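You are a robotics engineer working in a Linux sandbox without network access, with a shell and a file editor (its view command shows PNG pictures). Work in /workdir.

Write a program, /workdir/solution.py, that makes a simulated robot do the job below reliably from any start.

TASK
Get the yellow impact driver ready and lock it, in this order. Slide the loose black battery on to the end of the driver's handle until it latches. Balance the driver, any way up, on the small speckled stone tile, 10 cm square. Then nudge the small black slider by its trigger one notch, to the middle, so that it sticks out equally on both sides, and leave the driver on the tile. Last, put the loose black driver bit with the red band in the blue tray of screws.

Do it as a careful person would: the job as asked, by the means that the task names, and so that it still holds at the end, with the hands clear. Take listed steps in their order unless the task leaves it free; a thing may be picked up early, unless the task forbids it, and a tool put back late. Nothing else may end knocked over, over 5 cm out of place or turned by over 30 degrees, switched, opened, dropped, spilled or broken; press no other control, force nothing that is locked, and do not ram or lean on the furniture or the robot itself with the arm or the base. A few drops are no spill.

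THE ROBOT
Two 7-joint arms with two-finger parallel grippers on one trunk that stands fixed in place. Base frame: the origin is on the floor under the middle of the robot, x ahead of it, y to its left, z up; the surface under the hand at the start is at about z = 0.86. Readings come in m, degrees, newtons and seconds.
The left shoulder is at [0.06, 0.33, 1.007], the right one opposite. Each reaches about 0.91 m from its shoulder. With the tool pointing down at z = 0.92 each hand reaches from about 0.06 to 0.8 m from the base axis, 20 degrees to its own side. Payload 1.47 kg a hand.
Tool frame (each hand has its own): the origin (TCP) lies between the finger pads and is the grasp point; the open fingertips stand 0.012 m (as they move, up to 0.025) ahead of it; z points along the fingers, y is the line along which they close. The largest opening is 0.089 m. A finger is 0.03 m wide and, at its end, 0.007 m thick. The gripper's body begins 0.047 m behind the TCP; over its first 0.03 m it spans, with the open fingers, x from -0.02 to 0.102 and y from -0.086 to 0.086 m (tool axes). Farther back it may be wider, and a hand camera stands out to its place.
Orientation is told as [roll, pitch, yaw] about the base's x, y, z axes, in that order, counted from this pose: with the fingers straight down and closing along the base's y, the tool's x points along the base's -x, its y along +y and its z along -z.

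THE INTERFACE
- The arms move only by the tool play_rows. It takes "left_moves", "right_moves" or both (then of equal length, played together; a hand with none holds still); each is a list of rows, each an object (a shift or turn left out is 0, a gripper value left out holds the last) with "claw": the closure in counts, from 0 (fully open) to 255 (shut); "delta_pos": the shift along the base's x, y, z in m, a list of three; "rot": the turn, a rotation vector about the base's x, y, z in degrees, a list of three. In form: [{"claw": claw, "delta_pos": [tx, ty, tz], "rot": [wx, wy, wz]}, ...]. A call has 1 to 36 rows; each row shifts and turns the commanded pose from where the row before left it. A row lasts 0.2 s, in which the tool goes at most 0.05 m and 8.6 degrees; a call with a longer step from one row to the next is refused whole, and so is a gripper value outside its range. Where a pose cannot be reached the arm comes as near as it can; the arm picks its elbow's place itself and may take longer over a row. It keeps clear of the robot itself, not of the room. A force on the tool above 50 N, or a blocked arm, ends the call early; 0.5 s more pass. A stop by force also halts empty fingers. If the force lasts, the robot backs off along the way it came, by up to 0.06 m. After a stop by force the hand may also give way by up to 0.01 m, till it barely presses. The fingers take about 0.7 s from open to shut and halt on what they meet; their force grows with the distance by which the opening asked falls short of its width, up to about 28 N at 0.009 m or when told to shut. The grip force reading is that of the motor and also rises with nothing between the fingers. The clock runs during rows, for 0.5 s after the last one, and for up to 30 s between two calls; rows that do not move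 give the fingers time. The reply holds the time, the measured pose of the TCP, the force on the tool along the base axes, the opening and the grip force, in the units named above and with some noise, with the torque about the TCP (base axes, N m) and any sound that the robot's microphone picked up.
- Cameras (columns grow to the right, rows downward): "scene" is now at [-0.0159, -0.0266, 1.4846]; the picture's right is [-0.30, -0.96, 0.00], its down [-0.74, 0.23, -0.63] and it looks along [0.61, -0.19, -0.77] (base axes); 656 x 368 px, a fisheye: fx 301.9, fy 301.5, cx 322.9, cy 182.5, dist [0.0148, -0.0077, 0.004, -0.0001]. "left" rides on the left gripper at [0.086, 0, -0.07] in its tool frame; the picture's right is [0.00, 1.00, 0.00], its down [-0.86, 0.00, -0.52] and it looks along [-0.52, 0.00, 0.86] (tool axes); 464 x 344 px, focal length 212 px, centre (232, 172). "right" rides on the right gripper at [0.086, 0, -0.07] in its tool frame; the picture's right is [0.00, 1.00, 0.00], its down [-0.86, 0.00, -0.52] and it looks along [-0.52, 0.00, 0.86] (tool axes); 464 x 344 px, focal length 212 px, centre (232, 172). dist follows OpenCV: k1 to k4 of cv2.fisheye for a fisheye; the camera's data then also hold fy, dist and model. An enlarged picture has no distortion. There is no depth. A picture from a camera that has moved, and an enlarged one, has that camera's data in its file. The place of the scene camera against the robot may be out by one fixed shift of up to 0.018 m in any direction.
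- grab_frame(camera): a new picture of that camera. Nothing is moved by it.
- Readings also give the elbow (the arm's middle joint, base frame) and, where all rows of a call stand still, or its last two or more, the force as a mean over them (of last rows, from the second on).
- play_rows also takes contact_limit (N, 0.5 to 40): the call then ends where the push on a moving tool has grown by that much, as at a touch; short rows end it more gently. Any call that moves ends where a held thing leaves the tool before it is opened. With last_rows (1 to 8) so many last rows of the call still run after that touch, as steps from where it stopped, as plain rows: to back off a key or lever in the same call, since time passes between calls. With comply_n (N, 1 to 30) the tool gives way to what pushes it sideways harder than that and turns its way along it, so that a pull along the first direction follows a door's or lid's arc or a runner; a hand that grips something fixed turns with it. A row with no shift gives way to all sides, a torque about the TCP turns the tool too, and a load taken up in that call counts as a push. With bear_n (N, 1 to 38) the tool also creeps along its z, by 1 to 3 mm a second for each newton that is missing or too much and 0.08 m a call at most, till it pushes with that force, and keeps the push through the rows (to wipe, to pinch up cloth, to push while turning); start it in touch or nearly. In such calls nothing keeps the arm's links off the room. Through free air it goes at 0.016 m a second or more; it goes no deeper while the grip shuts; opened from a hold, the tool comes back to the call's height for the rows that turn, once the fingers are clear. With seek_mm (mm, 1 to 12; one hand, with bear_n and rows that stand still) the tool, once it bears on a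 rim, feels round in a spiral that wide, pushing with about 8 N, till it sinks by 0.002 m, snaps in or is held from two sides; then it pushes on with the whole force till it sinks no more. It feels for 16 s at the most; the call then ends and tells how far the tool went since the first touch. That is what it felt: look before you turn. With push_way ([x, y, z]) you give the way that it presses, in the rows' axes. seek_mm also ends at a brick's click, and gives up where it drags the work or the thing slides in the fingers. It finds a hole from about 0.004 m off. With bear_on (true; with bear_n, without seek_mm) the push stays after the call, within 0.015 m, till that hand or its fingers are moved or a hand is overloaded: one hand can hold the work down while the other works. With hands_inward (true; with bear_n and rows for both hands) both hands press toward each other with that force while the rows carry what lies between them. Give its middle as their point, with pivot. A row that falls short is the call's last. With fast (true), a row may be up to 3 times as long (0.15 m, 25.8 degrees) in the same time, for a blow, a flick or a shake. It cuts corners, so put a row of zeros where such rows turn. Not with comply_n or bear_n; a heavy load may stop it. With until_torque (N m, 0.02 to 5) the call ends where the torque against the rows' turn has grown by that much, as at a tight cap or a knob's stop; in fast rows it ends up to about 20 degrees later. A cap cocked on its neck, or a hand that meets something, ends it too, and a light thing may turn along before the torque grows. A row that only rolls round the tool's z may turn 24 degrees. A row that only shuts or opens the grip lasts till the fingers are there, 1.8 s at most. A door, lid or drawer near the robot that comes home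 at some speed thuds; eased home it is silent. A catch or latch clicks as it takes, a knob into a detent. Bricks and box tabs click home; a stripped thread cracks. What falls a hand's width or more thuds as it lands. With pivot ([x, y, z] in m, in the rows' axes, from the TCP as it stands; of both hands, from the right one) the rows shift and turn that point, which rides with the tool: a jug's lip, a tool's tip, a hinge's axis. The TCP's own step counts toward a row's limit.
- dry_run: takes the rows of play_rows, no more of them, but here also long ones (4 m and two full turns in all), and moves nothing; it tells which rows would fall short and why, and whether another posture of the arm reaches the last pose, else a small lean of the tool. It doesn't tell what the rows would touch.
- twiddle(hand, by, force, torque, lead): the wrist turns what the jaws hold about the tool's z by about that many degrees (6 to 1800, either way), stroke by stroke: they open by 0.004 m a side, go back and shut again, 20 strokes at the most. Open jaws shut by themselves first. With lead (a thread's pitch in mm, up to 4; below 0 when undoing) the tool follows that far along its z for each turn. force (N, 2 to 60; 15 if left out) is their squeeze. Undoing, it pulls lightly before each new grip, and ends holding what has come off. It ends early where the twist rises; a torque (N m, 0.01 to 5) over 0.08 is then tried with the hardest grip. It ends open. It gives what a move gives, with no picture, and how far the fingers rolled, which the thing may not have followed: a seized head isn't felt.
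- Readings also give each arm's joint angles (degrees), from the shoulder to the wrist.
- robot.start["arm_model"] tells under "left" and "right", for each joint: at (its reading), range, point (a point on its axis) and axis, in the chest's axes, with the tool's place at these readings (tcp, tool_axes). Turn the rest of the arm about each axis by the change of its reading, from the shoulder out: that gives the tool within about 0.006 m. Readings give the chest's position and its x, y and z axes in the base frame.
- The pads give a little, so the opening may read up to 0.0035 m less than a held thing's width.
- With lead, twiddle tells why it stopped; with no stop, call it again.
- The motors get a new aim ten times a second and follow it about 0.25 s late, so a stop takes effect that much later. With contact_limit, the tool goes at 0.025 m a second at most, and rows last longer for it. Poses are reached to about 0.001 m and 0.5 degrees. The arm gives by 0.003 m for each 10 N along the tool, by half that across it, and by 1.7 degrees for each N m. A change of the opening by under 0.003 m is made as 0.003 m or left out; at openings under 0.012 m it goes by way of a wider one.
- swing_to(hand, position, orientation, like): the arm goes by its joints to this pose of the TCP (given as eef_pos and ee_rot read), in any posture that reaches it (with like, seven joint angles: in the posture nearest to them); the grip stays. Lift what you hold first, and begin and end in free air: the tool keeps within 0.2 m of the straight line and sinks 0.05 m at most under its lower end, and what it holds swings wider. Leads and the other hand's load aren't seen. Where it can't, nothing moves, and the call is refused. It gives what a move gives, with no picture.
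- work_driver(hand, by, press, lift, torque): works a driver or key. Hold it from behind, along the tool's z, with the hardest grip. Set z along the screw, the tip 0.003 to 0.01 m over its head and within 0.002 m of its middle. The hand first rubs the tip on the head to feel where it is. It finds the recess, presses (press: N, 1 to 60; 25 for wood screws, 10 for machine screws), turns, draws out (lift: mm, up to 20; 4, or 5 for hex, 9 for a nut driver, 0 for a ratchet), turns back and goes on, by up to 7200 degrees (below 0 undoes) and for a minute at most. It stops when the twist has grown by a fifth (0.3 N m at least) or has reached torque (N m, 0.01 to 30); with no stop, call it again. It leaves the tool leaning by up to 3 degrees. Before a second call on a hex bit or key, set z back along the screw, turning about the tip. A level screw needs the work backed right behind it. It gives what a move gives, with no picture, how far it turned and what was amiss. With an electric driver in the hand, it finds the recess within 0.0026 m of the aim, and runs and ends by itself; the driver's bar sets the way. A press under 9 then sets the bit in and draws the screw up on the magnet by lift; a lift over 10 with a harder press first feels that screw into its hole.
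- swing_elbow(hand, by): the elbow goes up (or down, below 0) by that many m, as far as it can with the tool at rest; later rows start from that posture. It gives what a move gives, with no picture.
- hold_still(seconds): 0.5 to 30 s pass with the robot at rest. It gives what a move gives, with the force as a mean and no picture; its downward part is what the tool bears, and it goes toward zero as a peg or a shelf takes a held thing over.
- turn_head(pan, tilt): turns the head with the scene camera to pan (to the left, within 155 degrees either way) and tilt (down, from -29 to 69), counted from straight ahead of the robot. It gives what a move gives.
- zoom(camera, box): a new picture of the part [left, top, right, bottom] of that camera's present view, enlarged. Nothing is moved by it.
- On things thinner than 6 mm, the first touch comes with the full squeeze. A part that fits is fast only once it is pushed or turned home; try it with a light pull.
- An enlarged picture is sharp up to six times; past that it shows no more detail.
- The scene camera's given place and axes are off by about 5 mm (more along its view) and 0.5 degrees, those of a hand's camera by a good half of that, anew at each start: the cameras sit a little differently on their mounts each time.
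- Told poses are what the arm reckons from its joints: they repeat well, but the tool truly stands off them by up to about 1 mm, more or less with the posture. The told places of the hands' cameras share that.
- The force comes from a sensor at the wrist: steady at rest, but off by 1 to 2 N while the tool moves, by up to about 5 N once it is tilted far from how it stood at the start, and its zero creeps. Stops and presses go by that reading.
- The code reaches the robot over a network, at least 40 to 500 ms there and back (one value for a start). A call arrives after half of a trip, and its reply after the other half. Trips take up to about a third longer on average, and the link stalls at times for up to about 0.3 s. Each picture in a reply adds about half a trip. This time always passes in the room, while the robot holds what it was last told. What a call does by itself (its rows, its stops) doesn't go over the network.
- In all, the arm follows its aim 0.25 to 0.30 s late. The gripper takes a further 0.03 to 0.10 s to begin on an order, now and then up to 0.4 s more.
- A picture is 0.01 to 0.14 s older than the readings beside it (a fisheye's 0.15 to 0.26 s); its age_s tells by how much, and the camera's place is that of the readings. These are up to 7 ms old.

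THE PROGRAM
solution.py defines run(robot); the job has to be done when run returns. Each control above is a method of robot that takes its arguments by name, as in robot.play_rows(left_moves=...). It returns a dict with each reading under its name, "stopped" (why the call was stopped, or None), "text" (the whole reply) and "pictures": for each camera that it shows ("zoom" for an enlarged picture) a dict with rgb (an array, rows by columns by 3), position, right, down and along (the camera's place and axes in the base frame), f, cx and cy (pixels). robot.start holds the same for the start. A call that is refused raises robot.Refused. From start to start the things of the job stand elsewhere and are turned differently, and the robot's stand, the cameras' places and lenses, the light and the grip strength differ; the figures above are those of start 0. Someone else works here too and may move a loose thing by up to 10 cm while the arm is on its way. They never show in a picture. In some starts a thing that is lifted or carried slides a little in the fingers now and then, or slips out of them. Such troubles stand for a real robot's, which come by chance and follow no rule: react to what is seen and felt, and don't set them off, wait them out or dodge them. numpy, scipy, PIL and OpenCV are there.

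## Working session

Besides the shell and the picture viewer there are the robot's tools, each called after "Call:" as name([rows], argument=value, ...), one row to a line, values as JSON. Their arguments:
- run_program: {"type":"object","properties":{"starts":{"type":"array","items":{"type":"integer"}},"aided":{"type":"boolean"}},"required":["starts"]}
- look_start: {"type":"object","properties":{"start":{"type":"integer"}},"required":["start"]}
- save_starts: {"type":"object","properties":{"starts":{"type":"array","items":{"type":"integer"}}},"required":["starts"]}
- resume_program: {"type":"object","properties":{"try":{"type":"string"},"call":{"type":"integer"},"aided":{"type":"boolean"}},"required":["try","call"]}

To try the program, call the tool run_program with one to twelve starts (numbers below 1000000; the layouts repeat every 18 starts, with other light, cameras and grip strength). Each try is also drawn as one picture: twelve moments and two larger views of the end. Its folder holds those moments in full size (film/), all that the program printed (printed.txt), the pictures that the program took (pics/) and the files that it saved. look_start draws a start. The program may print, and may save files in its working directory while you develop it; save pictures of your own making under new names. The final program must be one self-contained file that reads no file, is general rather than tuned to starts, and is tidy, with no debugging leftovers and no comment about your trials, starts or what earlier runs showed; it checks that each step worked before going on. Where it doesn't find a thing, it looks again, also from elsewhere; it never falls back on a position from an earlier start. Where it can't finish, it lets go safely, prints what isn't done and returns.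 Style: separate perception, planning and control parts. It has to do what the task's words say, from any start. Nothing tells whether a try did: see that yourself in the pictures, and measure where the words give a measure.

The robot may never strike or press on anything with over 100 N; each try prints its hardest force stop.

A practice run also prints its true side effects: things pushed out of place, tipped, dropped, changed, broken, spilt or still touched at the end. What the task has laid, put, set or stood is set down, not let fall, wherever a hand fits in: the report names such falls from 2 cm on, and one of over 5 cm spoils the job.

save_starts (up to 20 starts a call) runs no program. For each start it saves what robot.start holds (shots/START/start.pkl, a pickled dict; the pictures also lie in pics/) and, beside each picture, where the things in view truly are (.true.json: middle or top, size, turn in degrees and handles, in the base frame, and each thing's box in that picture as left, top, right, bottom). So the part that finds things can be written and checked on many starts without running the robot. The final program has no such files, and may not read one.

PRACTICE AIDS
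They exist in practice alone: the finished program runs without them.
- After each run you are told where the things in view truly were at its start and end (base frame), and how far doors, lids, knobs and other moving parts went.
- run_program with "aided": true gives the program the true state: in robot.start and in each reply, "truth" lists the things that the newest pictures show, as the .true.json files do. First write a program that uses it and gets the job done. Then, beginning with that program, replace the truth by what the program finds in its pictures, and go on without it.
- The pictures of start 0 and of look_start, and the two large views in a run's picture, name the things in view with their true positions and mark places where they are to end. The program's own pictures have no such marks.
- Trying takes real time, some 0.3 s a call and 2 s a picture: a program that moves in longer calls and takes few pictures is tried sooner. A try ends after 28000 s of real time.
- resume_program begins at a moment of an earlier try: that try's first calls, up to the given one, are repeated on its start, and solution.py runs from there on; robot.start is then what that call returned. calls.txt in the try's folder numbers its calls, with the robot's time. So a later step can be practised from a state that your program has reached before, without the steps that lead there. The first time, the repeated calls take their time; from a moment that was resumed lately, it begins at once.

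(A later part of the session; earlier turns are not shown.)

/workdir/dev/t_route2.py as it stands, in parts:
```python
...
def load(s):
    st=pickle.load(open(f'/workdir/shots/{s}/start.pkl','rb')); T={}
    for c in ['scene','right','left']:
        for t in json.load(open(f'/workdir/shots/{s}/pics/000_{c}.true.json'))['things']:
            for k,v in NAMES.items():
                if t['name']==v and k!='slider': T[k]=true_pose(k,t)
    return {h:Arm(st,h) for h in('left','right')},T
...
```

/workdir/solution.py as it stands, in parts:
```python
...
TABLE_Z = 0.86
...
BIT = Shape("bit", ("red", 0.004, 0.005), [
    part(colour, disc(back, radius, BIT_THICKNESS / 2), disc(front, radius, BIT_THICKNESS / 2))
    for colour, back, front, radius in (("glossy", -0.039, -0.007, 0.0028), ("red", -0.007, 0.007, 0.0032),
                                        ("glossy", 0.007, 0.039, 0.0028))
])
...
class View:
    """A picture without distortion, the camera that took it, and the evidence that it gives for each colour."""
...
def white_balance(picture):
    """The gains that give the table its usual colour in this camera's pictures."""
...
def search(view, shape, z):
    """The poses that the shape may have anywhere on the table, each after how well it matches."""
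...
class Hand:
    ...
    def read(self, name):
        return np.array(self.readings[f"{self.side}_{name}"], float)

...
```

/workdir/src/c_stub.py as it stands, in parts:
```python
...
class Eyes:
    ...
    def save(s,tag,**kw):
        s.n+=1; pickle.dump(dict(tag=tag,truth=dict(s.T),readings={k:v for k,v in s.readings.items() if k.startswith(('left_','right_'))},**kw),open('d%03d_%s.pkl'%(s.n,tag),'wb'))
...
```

Call:
run_program(starts=[112,113,114,115,116,117,118,119,121,122])

```text
start 112: the program ran to its end; ended at 373 s after 245 calls; force stops 0; side effects: none; picture: runs/042_start112/film.png
truly, at the start (base frame, m): yellow impact driver middle [0.39, -0.1, 0.948], turned 180.0 degrees; black countertop sample middle [0.348, 0.163, 0.87], turned -106.0 degrees; yellow impact driver direction slider middle [0.419, -0.096, 0.918], slid to 0.004 (shut -0.004, open 0.004); driver bit middle [0.316, 0.066, 0.864], turned -165.0 degrees; screw tray middle [0.53, 0.043, 0.877], turned 95.0 degrees; yellow impact driver trigger middle [0.398, -0.1, 0.938], slid to -0.0 (shut 0.0, open 0.008); yellow impact driver battery middle [0.315, -0.03, 0.883], turned -180.0 degrees; caulking gun trigger middle [0.375, -0.304, 0.878], turned to -0.0 degrees (shut 0.0, open 20.0); yellow impact driver battery release catch middle [0.256, -0.03, 0.873], slid to -0.0 (shut 0.0, open 0.003); cabinet screw middle [0.538, 0.064, 0.868], turned 97.0 degrees; cabinet screw middle [0.522, -0.005, 0.868], turned 89.0 degrees; cabinet screw middle [0.556, 0.066, 0.868], turned 100.0 degrees; caulking gun middle [0.363, -0.362, 0.881], turned 10.0 degrees; cabinet screw middle [0.542, -0.003, 0.868], turned 91.0 degrees; cabinet screw middle [0.577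, 0.067, 0.868], turned 91.0 degrees; cabinet screw middle [0.563, -0.003, 0.868], turned 97.0 degrees
truly, at the end (base frame, m): yellow impact driver middle [0.366, 0.157, 0.968], turned -14.0 degrees; black countertop sample middle [0.348, 0.163, 0.87], turned -106.0 degrees; yellow impact driver direction slider middle [0.338, 0.164, 0.938], slid to -0.0001 (shut -0.004, open 0.004); driver bit middle [0.519, 0.075, 0.867], turned -86.0 degrees; screw tray middle [0.53, 0.043, 0.877], turned 95.0 degrees; yellow impact driver battery middle [0.337, 0.165, 1.079], turned -15.0 degrees; yellow impact driver trigger middle [0.358, 0.159, 0.958], slid to -0.0 (shut 0.0, open 0.008); caulking gun trigger middle [0.375, -0.304, 0.878], turned to -0.0 degrees (shut 0.0, open 20.0); caulking gun middle [0.363, -0.362, 0.881], turned 10.0 degrees; tack cloth middle [0.318, 0.397, 0.863], its own corners [[0.39, 0.486, 0.864], [0.233, 0.469, 0.863], [0.248, 0.312, 0.863], [0.404, 0.329, 0.864]], 100% lying open; cabinet screw middle [0.541, 0.064, 0.868], turned 93.0 degrees; microfiber cloth middle [0.551, 0.33, 0.866], its own corners [[0.601, 0.431, 0.863], [0.598, 0.43, 0.869], [0.595, 0.231, 0.869], [0.599, 0.231, 0.863]], 52% lying open; cabinet screw middle [0.556, 0.066, 0.868], turned 100.0 degrees
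truly, parts that move: yellow impact driver direction slider slides from -4 (shut) to 4 (open) mm: 4 at the start, -0.1 to 4 on the way, -0.1 at the end; yellow impact driver trigger slides from 0 (shut) to 8 (open) mm: -0 at the start, -0 to -0 on the way, -0 at the end; caulking gun trigger turns from 0 (shut) to 20 (open) degrees: -0 at the start, -0 to -0 on the way, -0 at the end; yellow impact driver battery release catch slides from 0 (shut) to 3 (open) mm: -0 at the start, -0 to -0 on the way, -0 at the end; yellow impact driver battery gauge button slides from 0 (shut) to 3 (open) mm: -0 at the start, -0 to -0 on the way, -0 at the end
The battery is latched.
The driver stands on the tile.
The slider is 0.1 mm from the middle.
The bit lies in the tray.
The job is done.

start 113: the program ran to its end; ended at 261 s after 208 calls; force stops 0; side effects: none; picture: runs/042_start113/film.png
truly, at the start (base frame, m): yellow impact driver middle [0.39, -0.1, 0.948], turned 180.0 degrees; black countertop sample middle [0.398, 0.199, 0.87], turned 49.0 degrees; yellow impact driver direction slider middle [0.419, -0.096, 0.918], slid to 0.004 (shut -0.004, open 0.004); driver bit middle [0.26, 0.085, 0.864], turned 129.0 degrees; screw tray middle [0.57, 0.05, 0.877], turned -90.0 degrees; yellow impact driver trigger middle [0.398, -0.1, 0.938], slid to -0.0 (shut 0.0, open 0.008); yellow impact driver battery middle [0.315, -0.03, 0.883], turned 180.0 degrees; cabinet screw middle [0.541, 0.099, 0.868], turned -88.0 degrees; caulking gun trigger middle [0.375, -0.304, 0.878], turned to -0.0 degrees (shut 0.0, open 20.0); cabinet screw middle [0.562, 0.097, 0.868], turned -94.0 degrees; tack cloth middle [0.318, 0.396, 0.863], its own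 corners [[0.39, 0.486, 0.864], [0.234, 0.469, 0.863], [0.248, 0.312, 0.863], [0.404, 0.329, 0.864]], 100% lying open; cabinet screw middle [0.542, 0.029, 0.868], turned -85.0 degrees; cabinet screw middle [0.582, 0.097, 0.868], turned -96.0 degrees; microfiber cloth middle [0.551, 0.33, 0.866], its own corners [[0.601, 0.431, 0.863], [0.598, 0.43, 0.869], [0.595, 0.231, 0.869], [0.599, 0.231, 0.863]], 52% lying open; cabinet screw middle [0.56, 0.029, 0.868], turned -88.0 degrees; caulking gun middle [0.363, -0.363, 0.881], turned 10.0 degrees
truly, at the end (base frame, m): yellow impact driver middle [0.423, 0.193, 0.968], turned -29.0 degrees; black countertop sample middle [0.398, 0.199, 0.87], turned 49.0 degrees; yellow impact driver direction slider middle [0.397, 0.207, 0.938], slid to 0.0003 (shut -0.004, open 0.004); driver bit middle [0.59, 0.024, 0.867], turned -90.0 degrees; screw tray middle [0.57, 0.05, 0.877], turned -90.0 degrees; yellow impact driver battery middle [0.396, 0.208, 1.079], turned -30.0 degrees; yellow impact driver trigger middle [0.416, 0.197, 0.958], slid to -0.0 (shut 0.0, open 0.008); caulking gun trigger middle [0.375, -0.304, 0.878], turned to -0.0 degrees (shut 0.0, open 20.0); caulking gun middle [0.363, -0.363, 0.881], turned 10.0 degrees; tack cloth middle [0.318, 0.396, 0.863], its own corners [[0.39, 0.486, 0.864], [0.234, 0.469, 0.863], [0.248, 0.312, 0.863], [0.404, 0.329, 0.864]], 100% lying open; cabinet screw middle [0.541, 0.098, 0.868], turned -88.0 degrees; microfiber cloth middle [0.551, 0.33, 0.866], its own corners [[0.601, 0.431, 0.863], [0.598, 0.43, 0.869], [0.595, 0.231, 0.869], [0.599, 0.231, 0.863]], 52% lying open; cabinet screw middle [0.562, 0.097, 0.868], turned -94.0 degrees; cabinet screw middle [0.582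, 0.097, 0.868], turned -96.0 degrees
truly, parts that move: yellow impact driver direction slider slides from -4 (shut) to 4 (open) mm: 4 at the start, 0.3 to 4 on the way, 0.3 at the end; yellow impact driver trigger slides from 0 (shut) to 8 (open) mm: -0 at the start, -0 to -0 on the way, -0 at the end; caulking gun trigger turns from 0 (shut) to 20 (open) degrees: -0 at the start, -0 to -0 on the way, -0 at the end; yellow impact driver battery gauge button slides from 0 (shut) to 3 (open) mm: -0 at the start, -0 to -0 on the way, -0 at the end; yellow impact driver battery release catch slides from 0 (shut) to 3 (open) mm: -0 at the start, -0 to -0 on the way, -0 at the end
The battery is latched.
The driver stands on the tile.
The slider is 0.0 mm from the middle.
The bit lies in the tray.
The job is done.

start 114: the program ran to its end; ended at 293 s after 246 calls; force stops 0; side effects: none; picture: runs/042_start114/film.png
truly, at the start (base frame, m): yellow impact driver middle [0.39, -0.1, 0.948], turned 180.0 degrees; black countertop sample middle [0.422, 0.228, 0.87], turned 104.0 degrees; yellow impact driver direction slider middle [0.419, -0.096, 0.918], slid to 0.004 (shut -0.004, open 0.004); driver bit middle [0.39, 0.074, 0.864], turned 115.0 degrees; screw tray middle [0.57, 0.05, 0.877], turned -90.0 degrees; yellow impact driver trigger middle [0.398, -0.1, 0.938], slid to -0.0 (shut 0.0, open 0.008); caulking gun trigger middle [0.375, -0.304, 0.878], turned to -0.0 degrees (shut 0.0, open 20.0); yellow impact driver battery middle [0.315, -0.03, 0.883], turned 180.0 degrees; caulking gun middle [0.363, -0.363, 0.881], turned 10.0 degrees; cabinet screw middle [0.541, 0.099, 0.868], turned -88.0 degrees
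truly, at the end (base frame, m): yellow impact driver middle [0.442, 0.221, 0.968], turned -30.0 degrees; black countertop sample middle [0.422, 0.228, 0.87], turned 104.0 degrees; yellow impact driver direction slider middle [0.417, 0.235, 0.938], slid to 0.0 (shut -0.004, open 0.004); driver bit middle [0.588, 0.021, 0.867], turned 90.0 degrees; screw tray middle [0.57, 0.05, 0.877], turned -90.0 degrees; yellow impact driver battery middle [0.416, 0.236, 1.079], turned -30.0 degrees; yellow impact driver trigger middle [0.435, 0.225, 0.958], slid to -0.0 (shut 0.0, open 0.008); caulking gun trigger middle [0.375, -0.304, 0.878], turned to -0.0 degrees (shut 0.0, open 20.0); caulking gun middle [0.363, -0.363, 0.881], turned 10.0 degrees; tack cloth middle [0.318, 0.396, 0.863], its own corners [[0.39, 0.486, 0.864], [0.234, 0.469, 0.863], [0.248, 0.312, 0.863], [0.404, 0.329, 0.864]], 100% lying open; cabinet screw middle [0.541, 0.098, 0.868], turned -88.0 degrees; microfiber cloth middle [0.551, 0.33, 0.866], its own corners [[0.601, 0.431, 0.863], [0.598, 0.43, 0.869], [0.595, 0.231, 0.869], [0.599, 0.231, 0.863]], 52% lying open; cabinet screw middle [0.562, 0.097, 0.868], turned -94.0 degrees; cabinet screw middle [0.582, 0.097, 0.868], turned -96.0 degrees
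truly, parts that move: yellow impact driver direction slider slides from -4 (shut) to 4 (open) mm: 4 at the start, 0 to 4 on the way, 0 at the end; yellow impact driver trigger slides from 0 (shut) to 8 (open) mm: -0 at the start, -0 to -0 on the way, -0 at the end; caulking gun trigger turns from 0 (shut) to 20 (open) degrees: -0 at the start, -0 to -0 on the way, -0 at the end; yellow impact driver battery gauge button slides from 0 (shut) to 3 (open) mm: -0 at the start, -0 to -0 on the way, -0 at the end; yellow impact driver battery release catch slides from 0 (shut) to 3 (open) mm: -0 at the start, -0 to -0 on the way, -0 at the end
The battery is latched.
The driver stands on the tile.
The slider is 0.0 mm from the middle.
The bit lies in the tray.
The job is done.

start 115: the program ran to its end; ended at 277 s after 214 calls; force stops 0; side effects: none; picture: runs/042_start115/film.png
truly, at the start (base frame, m): yellow impact driver middle [0.39, -0.1, 0.948], turned 180.0 degrees; black countertop sample middle [0.395, 0.24, 0.87], turned -72.0 degrees; yellow impact driver direction slider middle [0.419, -0.096, 0.918], slid to 0.004 (shut -0.004, open 0.004); driver bit middle [0.259, 0.206, 0.864], turned 134.0 degrees; screw tray middle [0.57, 0.05, 0.877], turned -90.0 degrees; yellow impact driver trigger middle [0.398, -0.1, 0.938], slid to -0.0 (shut 0.0, open 0.008); yellow impact driver battery middle [0.315, -0.03, 0.883], turned 180.0 degrees; caulking gun trigger middle [0.375, -0.304, 0.878], turned to -0.0 degrees (shut 0.0, open 20.0); caulking gun middle [0.363, -0.363, 0.881], turned 10.0 degrees; cabinet screw middle [0.542, 0.029, 0.868], turned -85.0 degrees; cabinet screw middle [0.56, 0.029, 0.868], turned -88.0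 degrees
truly, at the end (base frame, m): yellow impact driver middle [0.418, 0.232, 0.968], turned -30.0 degrees; black countertop sample middle [0.395, 0.24, 0.87], turned -72.0 degrees; yellow impact driver direction slider middle [0.393, 0.246, 0.938], slid to -0.0 (shut -0.004, open 0.004); driver bit middle [0.591, 0.02, 0.867], turned 90.0 degrees; screw tray middle [0.57, 0.05, 0.877], turned -90.0 degrees; yellow impact driver battery middle [0.392, 0.246, 1.079], turned -30.0 degrees; yellow impact driver trigger middle [0.412, 0.235, 0.958], slid to -0.0 (shut 0.0, open 0.008); caulking gun trigger middle [0.375, -0.304, 0.878], turned to -0.0 degrees (shut 0.0, open 20.0); caulking gun middle [0.363, -0.363, 0.881], turned 10.0 degrees; tack cloth middle [0.318, 0.396, 0.863], its own corners [[0.39, 0.486, 0.864], [0.234, 0.469, 0.863], [0.248, 0.312, 0.863], [0.404, 0.329, 0.864]], 100% lying open; cabinet screw middle [0.541, 0.098, 0.868], turned -88.0 degrees; microfiber cloth middle [0.551, 0.33, 0.866], its own corners [[0.601, 0.431, 0.863], [0.598, 0.43, 0.869], [0.595, 0.231, 0.869], [0.599, 0.231, 0.863]], 52% lying open; cabinet screw middle [0.562, 0.097, 0.868], turned -94.0 degrees; cabinet screw middle [0.582, 0.097, 0.868], turned -96.0 degrees
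truly, parts that move: yellow impact driver direction slider slides from -4 (shut) to 4 (open) mm: 4 at the start, -0 to 4 on the way, -0 at the end; yellow impact driver trigger slides from 0 (shut) to 8 (open) mm: -0 at the start, -0 to -0 on the way, -0 at the end; caulking gun trigger turns from 0 (shut) to 20 (open) degrees: -0 at the start, -0 to -0 on the way, -0 at the end; yellow impact driver battery gauge button slides from 0 (shut) to 3 (open) mm: -0 at the start, -0 to -0 on the way, -0 at the end; yellow impact driver battery release catch slides from 0 (shut) to 3 (open) mm: -0 at the start, -0 to -0 on the way, -0 at the end
The battery is latched.
The driver stands on the tile.
The slider is 0.2 mm from the middle.
The bit lies in the tray.
The job is done.

start 116: the program ran to its end; ended at 304 s after 251 calls; force stops 0; side effects: none; picture: runs/042_start116/film.png
truly, at the start (base frame, m): yellow impact driver middle [0.44, -0.1, 0.948], turned 180.0 degrees; black countertop sample middle [0.376, 0.082, 0.87], turned 16.0 degrees; yellow impact driver direction slider middle [0.469, -0.096, 0.918], slid to 0.004 (shut -0.004, open 0.004); driver bit middle [0.477, -0.044, 0.864], turned 14.0 degrees; screw tray middle [0.62, 0.05, 0.877], turned -90.0 degrees; yellow impact driver trigger middle [0.448, -0.1, 0.938], slid to -0.0 (shut 0.0, open 0.008); yellow impact driver battery middle [0.365, -0.03, 0.883], turned 180.0 degrees; cabinet screw middle [0.591, 0.098, 0.868], turned -88.0 degrees; cabinet screw middle [0.592, 0.029, 0.868], turned -85.0 degrees; cabinet screw middle [0.612, 0.097, 0.868], turned -94.0 degrees; cabinet screw middle [0.61, 0.029, 0.868], turned -88.0 degrees; cabinet screw middle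 [0.632, 0.097, 0.868], turned -96.0 degrees; tack cloth middle [0.368, 0.396, 0.863], its own corners [[0.44, 0.485, 0.864], [0.284, 0.468, 0.863], [0.298, 0.312, 0.863], [0.454, 0.329, 0.864]], 100% lying open; caulking gun trigger middle [0.425, -0.304, 0.878], turned to -0.0 degrees (shut 0.0, open 20.0)
truly, at the end (base frame, m): yellow impact driver middle [0.396, 0.078, 0.968], turned -15.0 degrees; black countertop sample middle [0.376, 0.082, 0.87], turned 16.0 degrees; yellow impact driver direction slider middle [0.368, 0.086, 0.938], slid to -0.0001 (shut -0.004, open 0.004); driver bit middle [0.64, 0.019, 0.867], turned 90.0 degrees; screw tray middle [0.62, 0.05, 0.877], turned -90.0 degrees; yellow impact driver battery middle [0.367, 0.086, 1.079], turned -15.0 degrees; yellow impact driver trigger middle [0.388, 0.08, 0.958], slid to -0.0 (shut 0.0, open 0.008); caulking gun trigger middle [0.425, -0.304, 0.878], turned to -0.0 degrees (shut 0.0, open 20.0); caulking gun middle [0.413, -0.363, 0.881], turned 10.0 degrees; tack cloth middle [0.368, 0.396, 0.863], its own corners [[0.44, 0.485, 0.864], [0.284, 0.468, 0.863], [0.298, 0.312, 0.863], [0.454, 0.329, 0.864]], 100% lying open
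truly, parts that move: yellow impact driver direction slider slides from -4 (shut) to 4 (open) mm: 4 at the start, -0.1 to 4 on the way, -0.1 at the end; yellow impact driver trigger slides from 0 (shut) to 8 (open) mm: -0 at the start, -0 to -0 on the way, -0 at the end; caulking gun trigger turns from 0 (shut) to 20 (open) degrees: -0 at the start, -0 to -0 on the way, -0 at the end; yellow impact driver battery gauge button slides from 0 (shut) to 3 (open) mm: -0 at the start, -0 to -0 on the way, -0 at the end; yellow impact driver battery release catch slides from 0 (shut) to 3 (open) mm: -0 at the start, -0 to -0 on the way, -0 at the end
The battery is latched.
The driver stands on the tile.
The slider is 0.3 mm from the middle.
The bit lies in the tray.
The job is done.

start 117: the program ran to its end; ended at 399 s after 276 calls; force stops 0; side effects: none; picture: runs/042_start117/film.png
truly, at the start (base frame, m): yellow impact driver middle [0.44, -0.1, 0.948], turned 180.0 degrees; black countertop sample middle [0.421, 0.226, 0.87], turned 82.0 degrees; yellow impact driver direction slider middle [0.469, -0.096, 0.918], slid to 0.004 (shut -0.004, open 0.004); driver bit middle [0.468, 0.032, 0.864], turned -14.0 degrees; screw tray middle [0.62, 0.05, 0.877], turned -90.0 degrees; yellow impact driver trigger middle [0.448, -0.1, 0.938], slid to -0.0 (shut 0.0, open 0.008); yellow impact driver battery middle [0.365, -0.03, 0.883], turned 180.0 degrees; caulking gun trigger middle [0.425, -0.304, 0.878], turned to -0.0 degrees (shut 0.0, open 20.0); caulking gun middle [0.413, -0.363, 0.881], turned 10.0 degrees; cabinet screw middle [0.591, 0.098, 0.868], turned -88.0 degrees; cabinet screw middle [0.592, 0.029, 0.868], turned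 -85.0 degrees; cabinet screw middle [0.612, 0.097, 0.868], turned -94.0 degrees; cabinet screw middle [0.61, 0.029, 0.868], turned -88.0 degrees; cabinet screw middle [0.632, 0.097, 0.868], turned -96.0 degrees
truly, at the end (base frame, m): yellow impact driver middle [0.442, 0.218, 0.968], turned -29.0 degrees; black countertop sample middle [0.421, 0.226, 0.87], turned 82.0 degrees; yellow impact driver direction slider middle [0.417, 0.232, 0.938], slid to 0.0002 (shut -0.004, open 0.004); driver bit middle [0.64, 0.025, 0.867], turned -90.0 degrees; screw tray middle [0.62, 0.05, 0.877], turned -90.0 degrees; yellow impact driver battery middle [0.416, 0.233, 1.079], turned -30.0 degrees; yellow impact driver trigger middle [0.436, 0.222, 0.958], slid to -0.0 (shut 0.0, open 0.008); caulking gun trigger middle [0.425, -0.304, 0.878], turned to -0.0 degrees (shut 0.0, open 20.0); caulking gun middle [0.413, -0.363, 0.881], turned 10.0 degrees; tack cloth middle [0.368, 0.396, 0.863], its own corners [[0.44, 0.485, 0.864], [0.284, 0.468, 0.863], [0.298, 0.312, 0.863], [0.454, 0.329, 0.864]], 100% lying open
truly, parts that move: yellow impact driver direction slider slides from -4 (shut) to 4 (open) mm: 4 at the start, 0.2 to 4 on the way, 0.2 at the end; yellow impact driver trigger slides from 0 (shut) to 8 (open) mm: -0 at the start, -0 to -0 on the way, -0 at the end; caulking gun trigger turns from 0 (shut) to 20 (open) degrees: -0 at the start, -0 to -0 on the way, -0 at the end; yellow impact driver battery gauge button slides from 0 (shut) to 3 (open) mm: -0 at the start, -0 to -0 on the way, -0 at the end; yellow impact driver battery release catch slides from 0 (shut) to 3 (open) mm: -0 at the start, -0 to -0 on the way, -0 at the end
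The battery is latched.
The driver stands on the tile.
The slider is 0.3 mm from the middle.
Setback: the bit is not where it was.
The bit lies in the tray.
The job is done.

start 118: the program ran to its end; ended at 319 s after 265 calls; force stops 0; side effects: none; picture: runs/042_start118/film.png
truly, at the start (base frame, m): yellow impact driver middle [0.608, -0.184, 0.948], turned -81.0 degrees; black countertop sample middle [0.481, 0.221, 0.87], turned 171.0 degrees; yellow impact driver direction slider middle [0.6, -0.156, 0.918], slid to 0.004 (shut -0.004, open 0.004); driver bit middle [0.306, 0.264, 0.864], turned -119.0 degrees; screw tray middle [0.62, 0.1, 0.877], turned -90.0 degrees; caulking gun trigger middle [0.425, -0.254, 0.878], turned to -0.0 degrees (shut 0.0, open 20.0); yellow impact driver battery middle [0.365, 0.02, 0.883], turned 180.0 degrees; yellow impact driver battery release catch middle [0.306, 0.02, 0.873], slid to -0.0 (shut 0.0, open 0.003); yellow impact driver trigger middle [0.607, -0.176, 0.938], slid to -0.0 (shut 0.0, open 0.008); caulking gun middle [0.413, -0.313, 0.881], turned 10.0 degrees; cabinet screw middle [0.591, 0.148, 0.868], turned -88.0 degrees; cabinet screw middle [0.592, 0.079, 0.868], turned -85.0 degrees; cabinet screw middle [0.612, 0.147, 0.868], turned -94.0 degrees; cabinet screw middle [0.61, 0.079, 0.868], turned -88.0 degrees; cabinet screw middle [0.632, 0.147, 0.868], turned -96.0 degrees; tack cloth middle [0.368, 0.446, 0.863], its own corners [[0.44, 0.535, 0.864], [0.284, 0.518, 0.863], [0.298, 0.362, 0.863], [0.455, 0.379, 0.864]], 100% lying open
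truly, at the end (base frame, m): yellow impact driver middle [0.5, 0.208, 0.968], turned -46.0 degrees; black countertop sample middle [0.481, 0.221, 0.87], turned 171.0 degrees; yellow impact driver direction slider middle [0.48, 0.228, 0.938], slid to -0.0001 (shut -0.004, open 0.004); driver bit middle [0.641, 0.073, 0.867], turned 90.0 degrees; screw tray middle [0.62, 0.1, 0.877], turned -90.0 degrees; yellow impact driver battery middle [0.479, 0.229, 1.079], turned -45.0 degrees; yellow impact driver trigger middle [0.495, 0.213, 0.958], slid to -0.0 (shut 0.0, open 0.008); caulking gun middle [0.413, -0.313, 0.881], turned 10.0 degrees; caulking gun trigger middle [0.425, -0.254, 0.878], turned to -0.0 degrees (shut 0.0, open 20.0); tack cloth middle [0.368, 0.446, 0.863], its own corners [[0.44, 0.535, 0.864], [0.284, 0.518, 0.863], [0.298, 0.362, 0.863], [0.455, 0.379, 0.864]], 100% lying open; cabinet screw middle [0.591, 0.148, 0.868], turned -88.0 degrees
truly, parts that move: yellow impact driver direction slider slides from -4 (shut) to 4 (open) mm: 4 at the start, -0.1 to 4 on the way, -0.1 at the end; caulking gun trigger turns from 0 (shut) to 20 (open) degrees: -0 at the start, -0 to -0 on the way, -0 at the end; yellow impact driver battery release catch slides from 0 (shut) to 3 (open) mm: -0 at the start, -0 to -0 on the way, -0 at the end; yellow impact driver trigger slides from 0 (shut) to 8 (open) mm: -0 at the start, -0 to -0 on the way, -0 at the end; yellow impact driver battery gauge button slides from 0 (shut) to 3 (open) mm: -0 at the start, -0 to -0 on the way, -0 at the end
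The battery is latched.
The driver stands on the tile.
The slider is 0.1 mm from the middle.
The bit lies in the tray.
The job is done.

start 119: the program ran to its end; ended at 308 s after 250 calls; force stops 0; side effects: none; picture: runs/042_start119/film.png
truly, at the start (base frame, m): yellow impact driver middle [0.543, -0.315, 0.948], turned -91.0 degrees; black countertop sample middle [0.406, 0.149, 0.87], turned -34.0 degrees; yellow impact driver direction slider middle [0.54, -0.286, 0.918], slid to 0.004 (shut -0.004, open 0.004); driver bit middle [0.295, 0.021, 0.864], turned -108.0 degrees; screw tray middle [0.505, -0.048, 0.877], turned 105.0 degrees; yellow impact driver battery gauge button middle [0.256, -0.062, 0.892], slid to -0.0 (shut 0.0, open 0.003); yellow impact driver battery middle [0.315, -0.08, 0.883], turned 180.0 degrees; yellow impact driver battery release catch middle [0.256, -0.08, 0.873], slid to -0.0 (shut 0.0, open 0.003); cabinet screw middle [0.509, -0.026, 0.868], turned 107.0 degrees; cabinet screw middle [0.526, -0.021, 0.868], turned 109.0 degrees; cabinet screw middle [0.505, -0.097, 0.868], turned 99.0 degrees; cabinet screw middle [0.547, -0.017, 0.868], turned 101.0 degrees; cabinet screw middle [0.525, -0.092, 0.868], turned 101.0 degrees; cabinet screw middle [0.545, -0.088, 0.868], turned 107.0 degrees; cabinet screw middle [0.564, -0.082, 0.868], turned 106.0 degrees; caulking gun trigger middle [0.375, -0.354, 0.878], turned to -0.0 degrees (shut 0.0, open 20.0)
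truly, at the end (base frame, m): yellow impact driver middle [0.423, 0.142, 0.968], turned -30.0 degrees; black countertop sample middle [0.406, 0.149, 0.87], turned -34.0 degrees; yellow impact driver direction slider middle [0.398, 0.156, 0.938], slid to 0.0004 (shut -0.004, open 0.004); driver bit middle [0.475, -0.057, 0.867], turned 105.0 degrees; screw tray middle [0.505, -0.048, 0.877], turned 105.0 degrees; yellow impact driver battery middle [0.397, 0.157, 1.079], turned -30.0 degrees; yellow impact driver trigger middle [0.417, 0.146, 0.958], slid to -0.0 (shut 0.0, open 0.008); caulking gun trigger middle [0.375, -0.354, 0.878], turned to -0.0 degrees (shut 0.0, open 20.0); tack cloth middle [0.318, 0.346, 0.863], its own corners [[0.39, 0.436, 0.864], [0.234, 0.419, 0.863], [0.248, 0.262, 0.863], [0.404, 0.279, 0.864]], 100% lying open; caulking gun middle [0.363, -0.412, 0.881], turned 10.0 degrees; microfiber cloth middle [0.551, 0.28, 0.866], its own corners [[0.601, 0.381, 0.863], [0.598, 0.38, 0.869], [0.595, 0.181, 0.869], [0.599, 0.181, 0.863]], 52% lying open; cabinet screw middle [0.505, -0.097, 0.868], turned 99.0 degrees; cabinet screw middle [0.525, -0.092, 0.868], turned 101.0 degrees; cabinet screw middle [0.545, -0.088, 0.868], turned 107.0 degrees
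truly, parts that move: yellow impact driver direction slider slides from -4 (shut) to 4 (open) mm: 4 at the start, 0.4 to 4 on the way, 0.4 at the end; yellow impact driver battery gauge button slides from 0 (shut) to 3 (open) mm: -0 at the start, -0 to -0 on the way, -0 at the end; yellow impact driver battery release catch slides from 0 (shut) to 3 (open) mm: -0 at the start, -0 to -0 on the way, -0 at the end; caulking gun trigger turns from 0 (shut) to 20 (open) degrees: -0 at the start, -0 to -0 on the way, -0 at the end; yellow impact driver trigger slides from 0 (shut) to 8 (open) mm: -0 at the start, -0 to -0 on the way, -0 at the end
The battery is latched.
The driver stands on the tile.
The slider is 0.2 mm from the middle.
The bit lies in the tray.
The job is done.

start 121: the program ran to its end; ended at 312 s after 242 calls; force stops 0; side effects: none; picture: runs/042_start121/film.png
truly, at the start (base frame, m): yellow impact driver middle [0.39, -0.1, 0.948], turned 180.0 degrees; black countertop sample middle [0.291, 0.086, 0.87], turned 90.0 degrees; yellow impact driver direction slider middle [0.419, -0.096, 0.918], slid to 0.004 (shut -0.004, open 0.004); driver bit middle [0.407, 0.202, 0.864], turned 126.0 degrees; screw tray middle [0.57, 0.05, 0.877], turned -90.0 degrees; yellow impact driver trigger middle [0.398, -0.1, 0.938], slid to -0.0 (shut 0.0, open 0.008); yellow impact driver battery middle [0.315, -0.03, 0.883], turned -180.0 degrees; caulking gun trigger middle [0.375, -0.304, 0.878], turned to -0.0 degrees (shut 0.0, open 20.0); yellow impact driver battery release catch middle [0.256, -0.03, 0.873], slid to -0.0 (shut 0.0, open 0.003); caulking gun middle [0.363, -0.362, 0.881], turned 10.0 degrees; cabinet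 screw middle [0.541, 0.099, 0.868], turned -88.0 degrees; cabinet screw middle [0.562, 0.097, 0.868], turned -94.0 degrees; cabinet screw middle [0.542, 0.029, 0.868], turned -85.0 degrees; cabinet screw middle [0.582, 0.097, 0.868], turned -96.0 degrees
truly, at the end (base frame, m): yellow impact driver middle [0.308, 0.077, 0.968], turned -30.0 degrees; black countertop sample middle [0.291, 0.086, 0.87], turned 90.0 degrees; yellow impact driver direction slider middle [0.283, 0.092, 0.938], slid to 0.0001 (shut -0.004, open 0.004); driver bit middle [0.603, 0.063, 0.867], turned -90.0 degrees; screw tray middle [0.57, 0.05, 0.877], turned -90.0 degrees; yellow impact driver battery middle [0.282, 0.092, 1.079], turned -30.0 degrees; yellow impact driver trigger middle [0.302, 0.081, 0.958], slid to -0.0 (shut 0.0, open 0.008); caulking gun trigger middle [0.375, -0.304, 0.878], turned to -0.0 degrees (shut 0.0, open 20.0); caulking gun middle [0.363, -0.362, 0.881], turned 10.0 degrees; tack cloth middle [0.318, 0.397, 0.863], its own corners [[0.39, 0.486, 0.864], [0.233, 0.469, 0.863], [0.248, 0.312, 0.863], [0.404, 0.329, 0.864]], 100% lying open; cabinet screw middle [0.541, 0.099, 0.868], turned -88.0 degrees; microfiber cloth middle [0.551, 0.33, 0.866], its own corners [[0.601, 0.431, 0.863], [0.598, 0.43, 0.869], [0.595, 0.231, 0.869], [0.599, 0.231, 0.863]], 52% lying open; cabinet screw middle [0.562, 0.097, 0.868], turned -94.0 degrees; cabinet screw middle [0.581, 0.097, 0.868], turned -96.0 degrees
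truly, parts that move: yellow impact driver direction slider slides from -4 (shut) to 4 (open) mm: 4 at the start, 0.1 to 4 on the way, 0.1 at the end; yellow impact driver trigger slides from 0 (shut) to 8 (open) mm: -0 at the start, -0 to -0 on the way, -0 at the end; caulking gun trigger turns from 0 (shut) to 20 (open) degrees: -0 at the start, -0 to -0 on the way, -0 at the end; yellow impact driver battery release catch slides from 0 (shut) to 3 (open) mm: -0 at the start, -0 to -0 on the way, -0 at the end; yellow impact driver battery gauge button slides from 0 (shut) to 3 (open) mm: -0 at the start, -0 to -0 on the way, -0 at the end
The battery is latched.
The driver stands on the tile.
The slider is 0.1 mm from the middle.
The bit lies in the tray.
The job is done.

start 122: the program ran to its end; ended at 417 s after 262 calls; force stops 0; side effects: none; picture: runs/042_start122/film.png
truly, at the start (base frame, m): yellow impact driver middle [0.573, -0.157, 0.948], turned -98.0 degrees; black countertop sample middle [0.423, 0.175, 0.87], turned 69.0 degrees; yellow impact driver direction slider middle [0.573, -0.128, 0.918], slid to 0.004 (shut -0.004, open 0.004); driver bit middle [0.279, 0.241, 0.864], turned -148.0 degrees; screw tray middle [0.57, 0.05, 0.877], turned -90.0 degrees; yellow impact driver trigger middle [0.574, -0.149, 0.938], slid to -0.0 (shut 0.0, open 0.008); yellow impact driver battery middle [0.315, -0.03, 0.883], turned 180.0 degrees; yellow impact driver battery gauge button middle [0.256, -0.012, 0.892], slid to -0.0 (shut 0.0, open 0.003); caulking gun trigger middle [0.375, -0.304, 0.878], turned to -0.0 degrees (shut 0.0, open 20.0); cabinet screw middle [0.541, 0.099, 0.868], turned -88.0 degrees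; yellow impact driver battery release catch middle [0.256, -0.03, 0.873], slid to -0.0 (shut 0.0, open 0.003); cabinet screw middle [0.562, 0.097, 0.868], turned -94.0 degrees; cabinet screw middle [0.542, 0.029, 0.868], turned -85.0 degrees; cabinet screw middle [0.582, 0.097, 0.868], turned -96.0 degrees; cabinet screw middle [0.56, 0.029, 0.868], turned -88.0 degrees; caulking gun middle [0.363, -0.363, 0.881], turned 10.0 degrees
truly, at the end (base frame, m): yellow impact driver middle [0.442, 0.172, 0.968], turned -14.0 degrees; black countertop sample middle [0.423, 0.175, 0.87], turned 69.0 degrees; yellow impact driver direction slider middle [0.414, 0.179, 0.938], slid to 0.0003 (shut -0.004, open 0.004); driver bit middle [0.59, 0.025, 0.867], turned -90.0 degrees; screw tray middle [0.57, 0.05, 0.877], turned -90.0 degrees; yellow impact driver battery middle [0.413, 0.179, 1.079], turned -14.0 degrees; yellow impact driver trigger middle [0.435, 0.174, 0.958], slid to -0.0 (shut 0.0, open 0.008); caulking gun trigger middle [0.375, -0.304, 0.878], turned to -0.0 degrees (shut 0.0, open 20.0); caulking gun middle [0.363, -0.363, 0.881], turned 10.0 degrees; tack cloth middle [0.318, 0.396, 0.863], its own corners [[0.39, 0.486, 0.864], [0.234, 0.469, 0.863], [0.248, 0.312, 0.863], [0.404, 0.329, 0.864]], 100% lying open; cabinet screw middle [0.541, 0.098, 0.868], turned -88.0 degrees; microfiber cloth middle [0.551, 0.33, 0.866], its own corners [[0.601, 0.431, 0.863], [0.598, 0.43, 0.869], [0.595, 0.231, 0.869], [0.599, 0.231, 0.863]], 52% lying open; cabinet screw middle [0.562, 0.097, 0.868], turned -94.0 degrees; cabinet screw middle [0.582, 0.097, 0.868], turned -96.0 degrees
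truly, parts that move: yellow impact driver direction slider slides from -4 (shut) to 4 (open) mm: 4 at the start, 0.3 to 4 on the way, 0.3 at the end; yellow impact driver trigger slides from 0 (shut) to 8 (open) mm: -0 at the start, -0 to -0 on the way, -0 at the end; yellow impact driver battery gauge button slides from 0 (shut) to 3 (open) mm: -0 at the start, -0 to -0 on the way, -0 at the end; caulking gun trigger turns from 0 (shut) to 20 (open) degrees: -0 at the start, -0 to -0 on the way, -0 at the end; yellow impact driver battery release catch slides from 0 (shut) to 3 (open) mm: -0 at the start, -0 to -0 on the way, -0 at the end
The battery is latched.
The driver stands on the tile.
The slider is 0.1 mm from the middle.
The bit lies in the tray.
The job is done.
```

```bash
cd /workdir; cmp solution.py dev/final_v2.py && echo same; python - <<'EOF'
exec(open('/workdir/dev/data.py').read())
import os
d='/workdir/runs/042_start117/pics/'
for n in sorted(f[:-4] for f in os.listdir(d) if f.endswith('png'))[-20:]:
    p=dict(json.load(open(d+n+'.json'))); p['rgb']=np.array(Image.open(d+n+'.png').convert('RGB'))
    if 'zoom' in n:
        v=View(p,white_balance(p)); r=search(v,BIT,TABLE_Z)
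        if r: m,b=max(r,key=lambda x:x[0]); print(n,round(float(m),2),b.p[:2].round(3))
Image.open('/workdir/runs/042_start117/film.png').crop((0,600,660,1000)).save('/workdir/dev/t.png')
EOF
```

```text
same
248_zoom 0.78 [0.456 0.035]
265_zoom 0.75 [0.477 0.083]
314_zoom 0.42 [0.629 0.023]
```

View /workdir/dev/t.png

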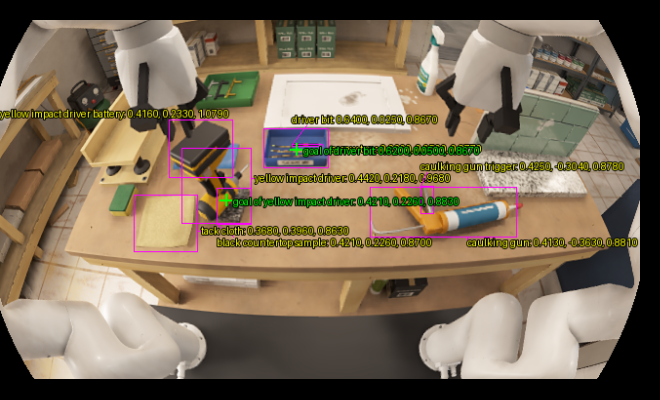

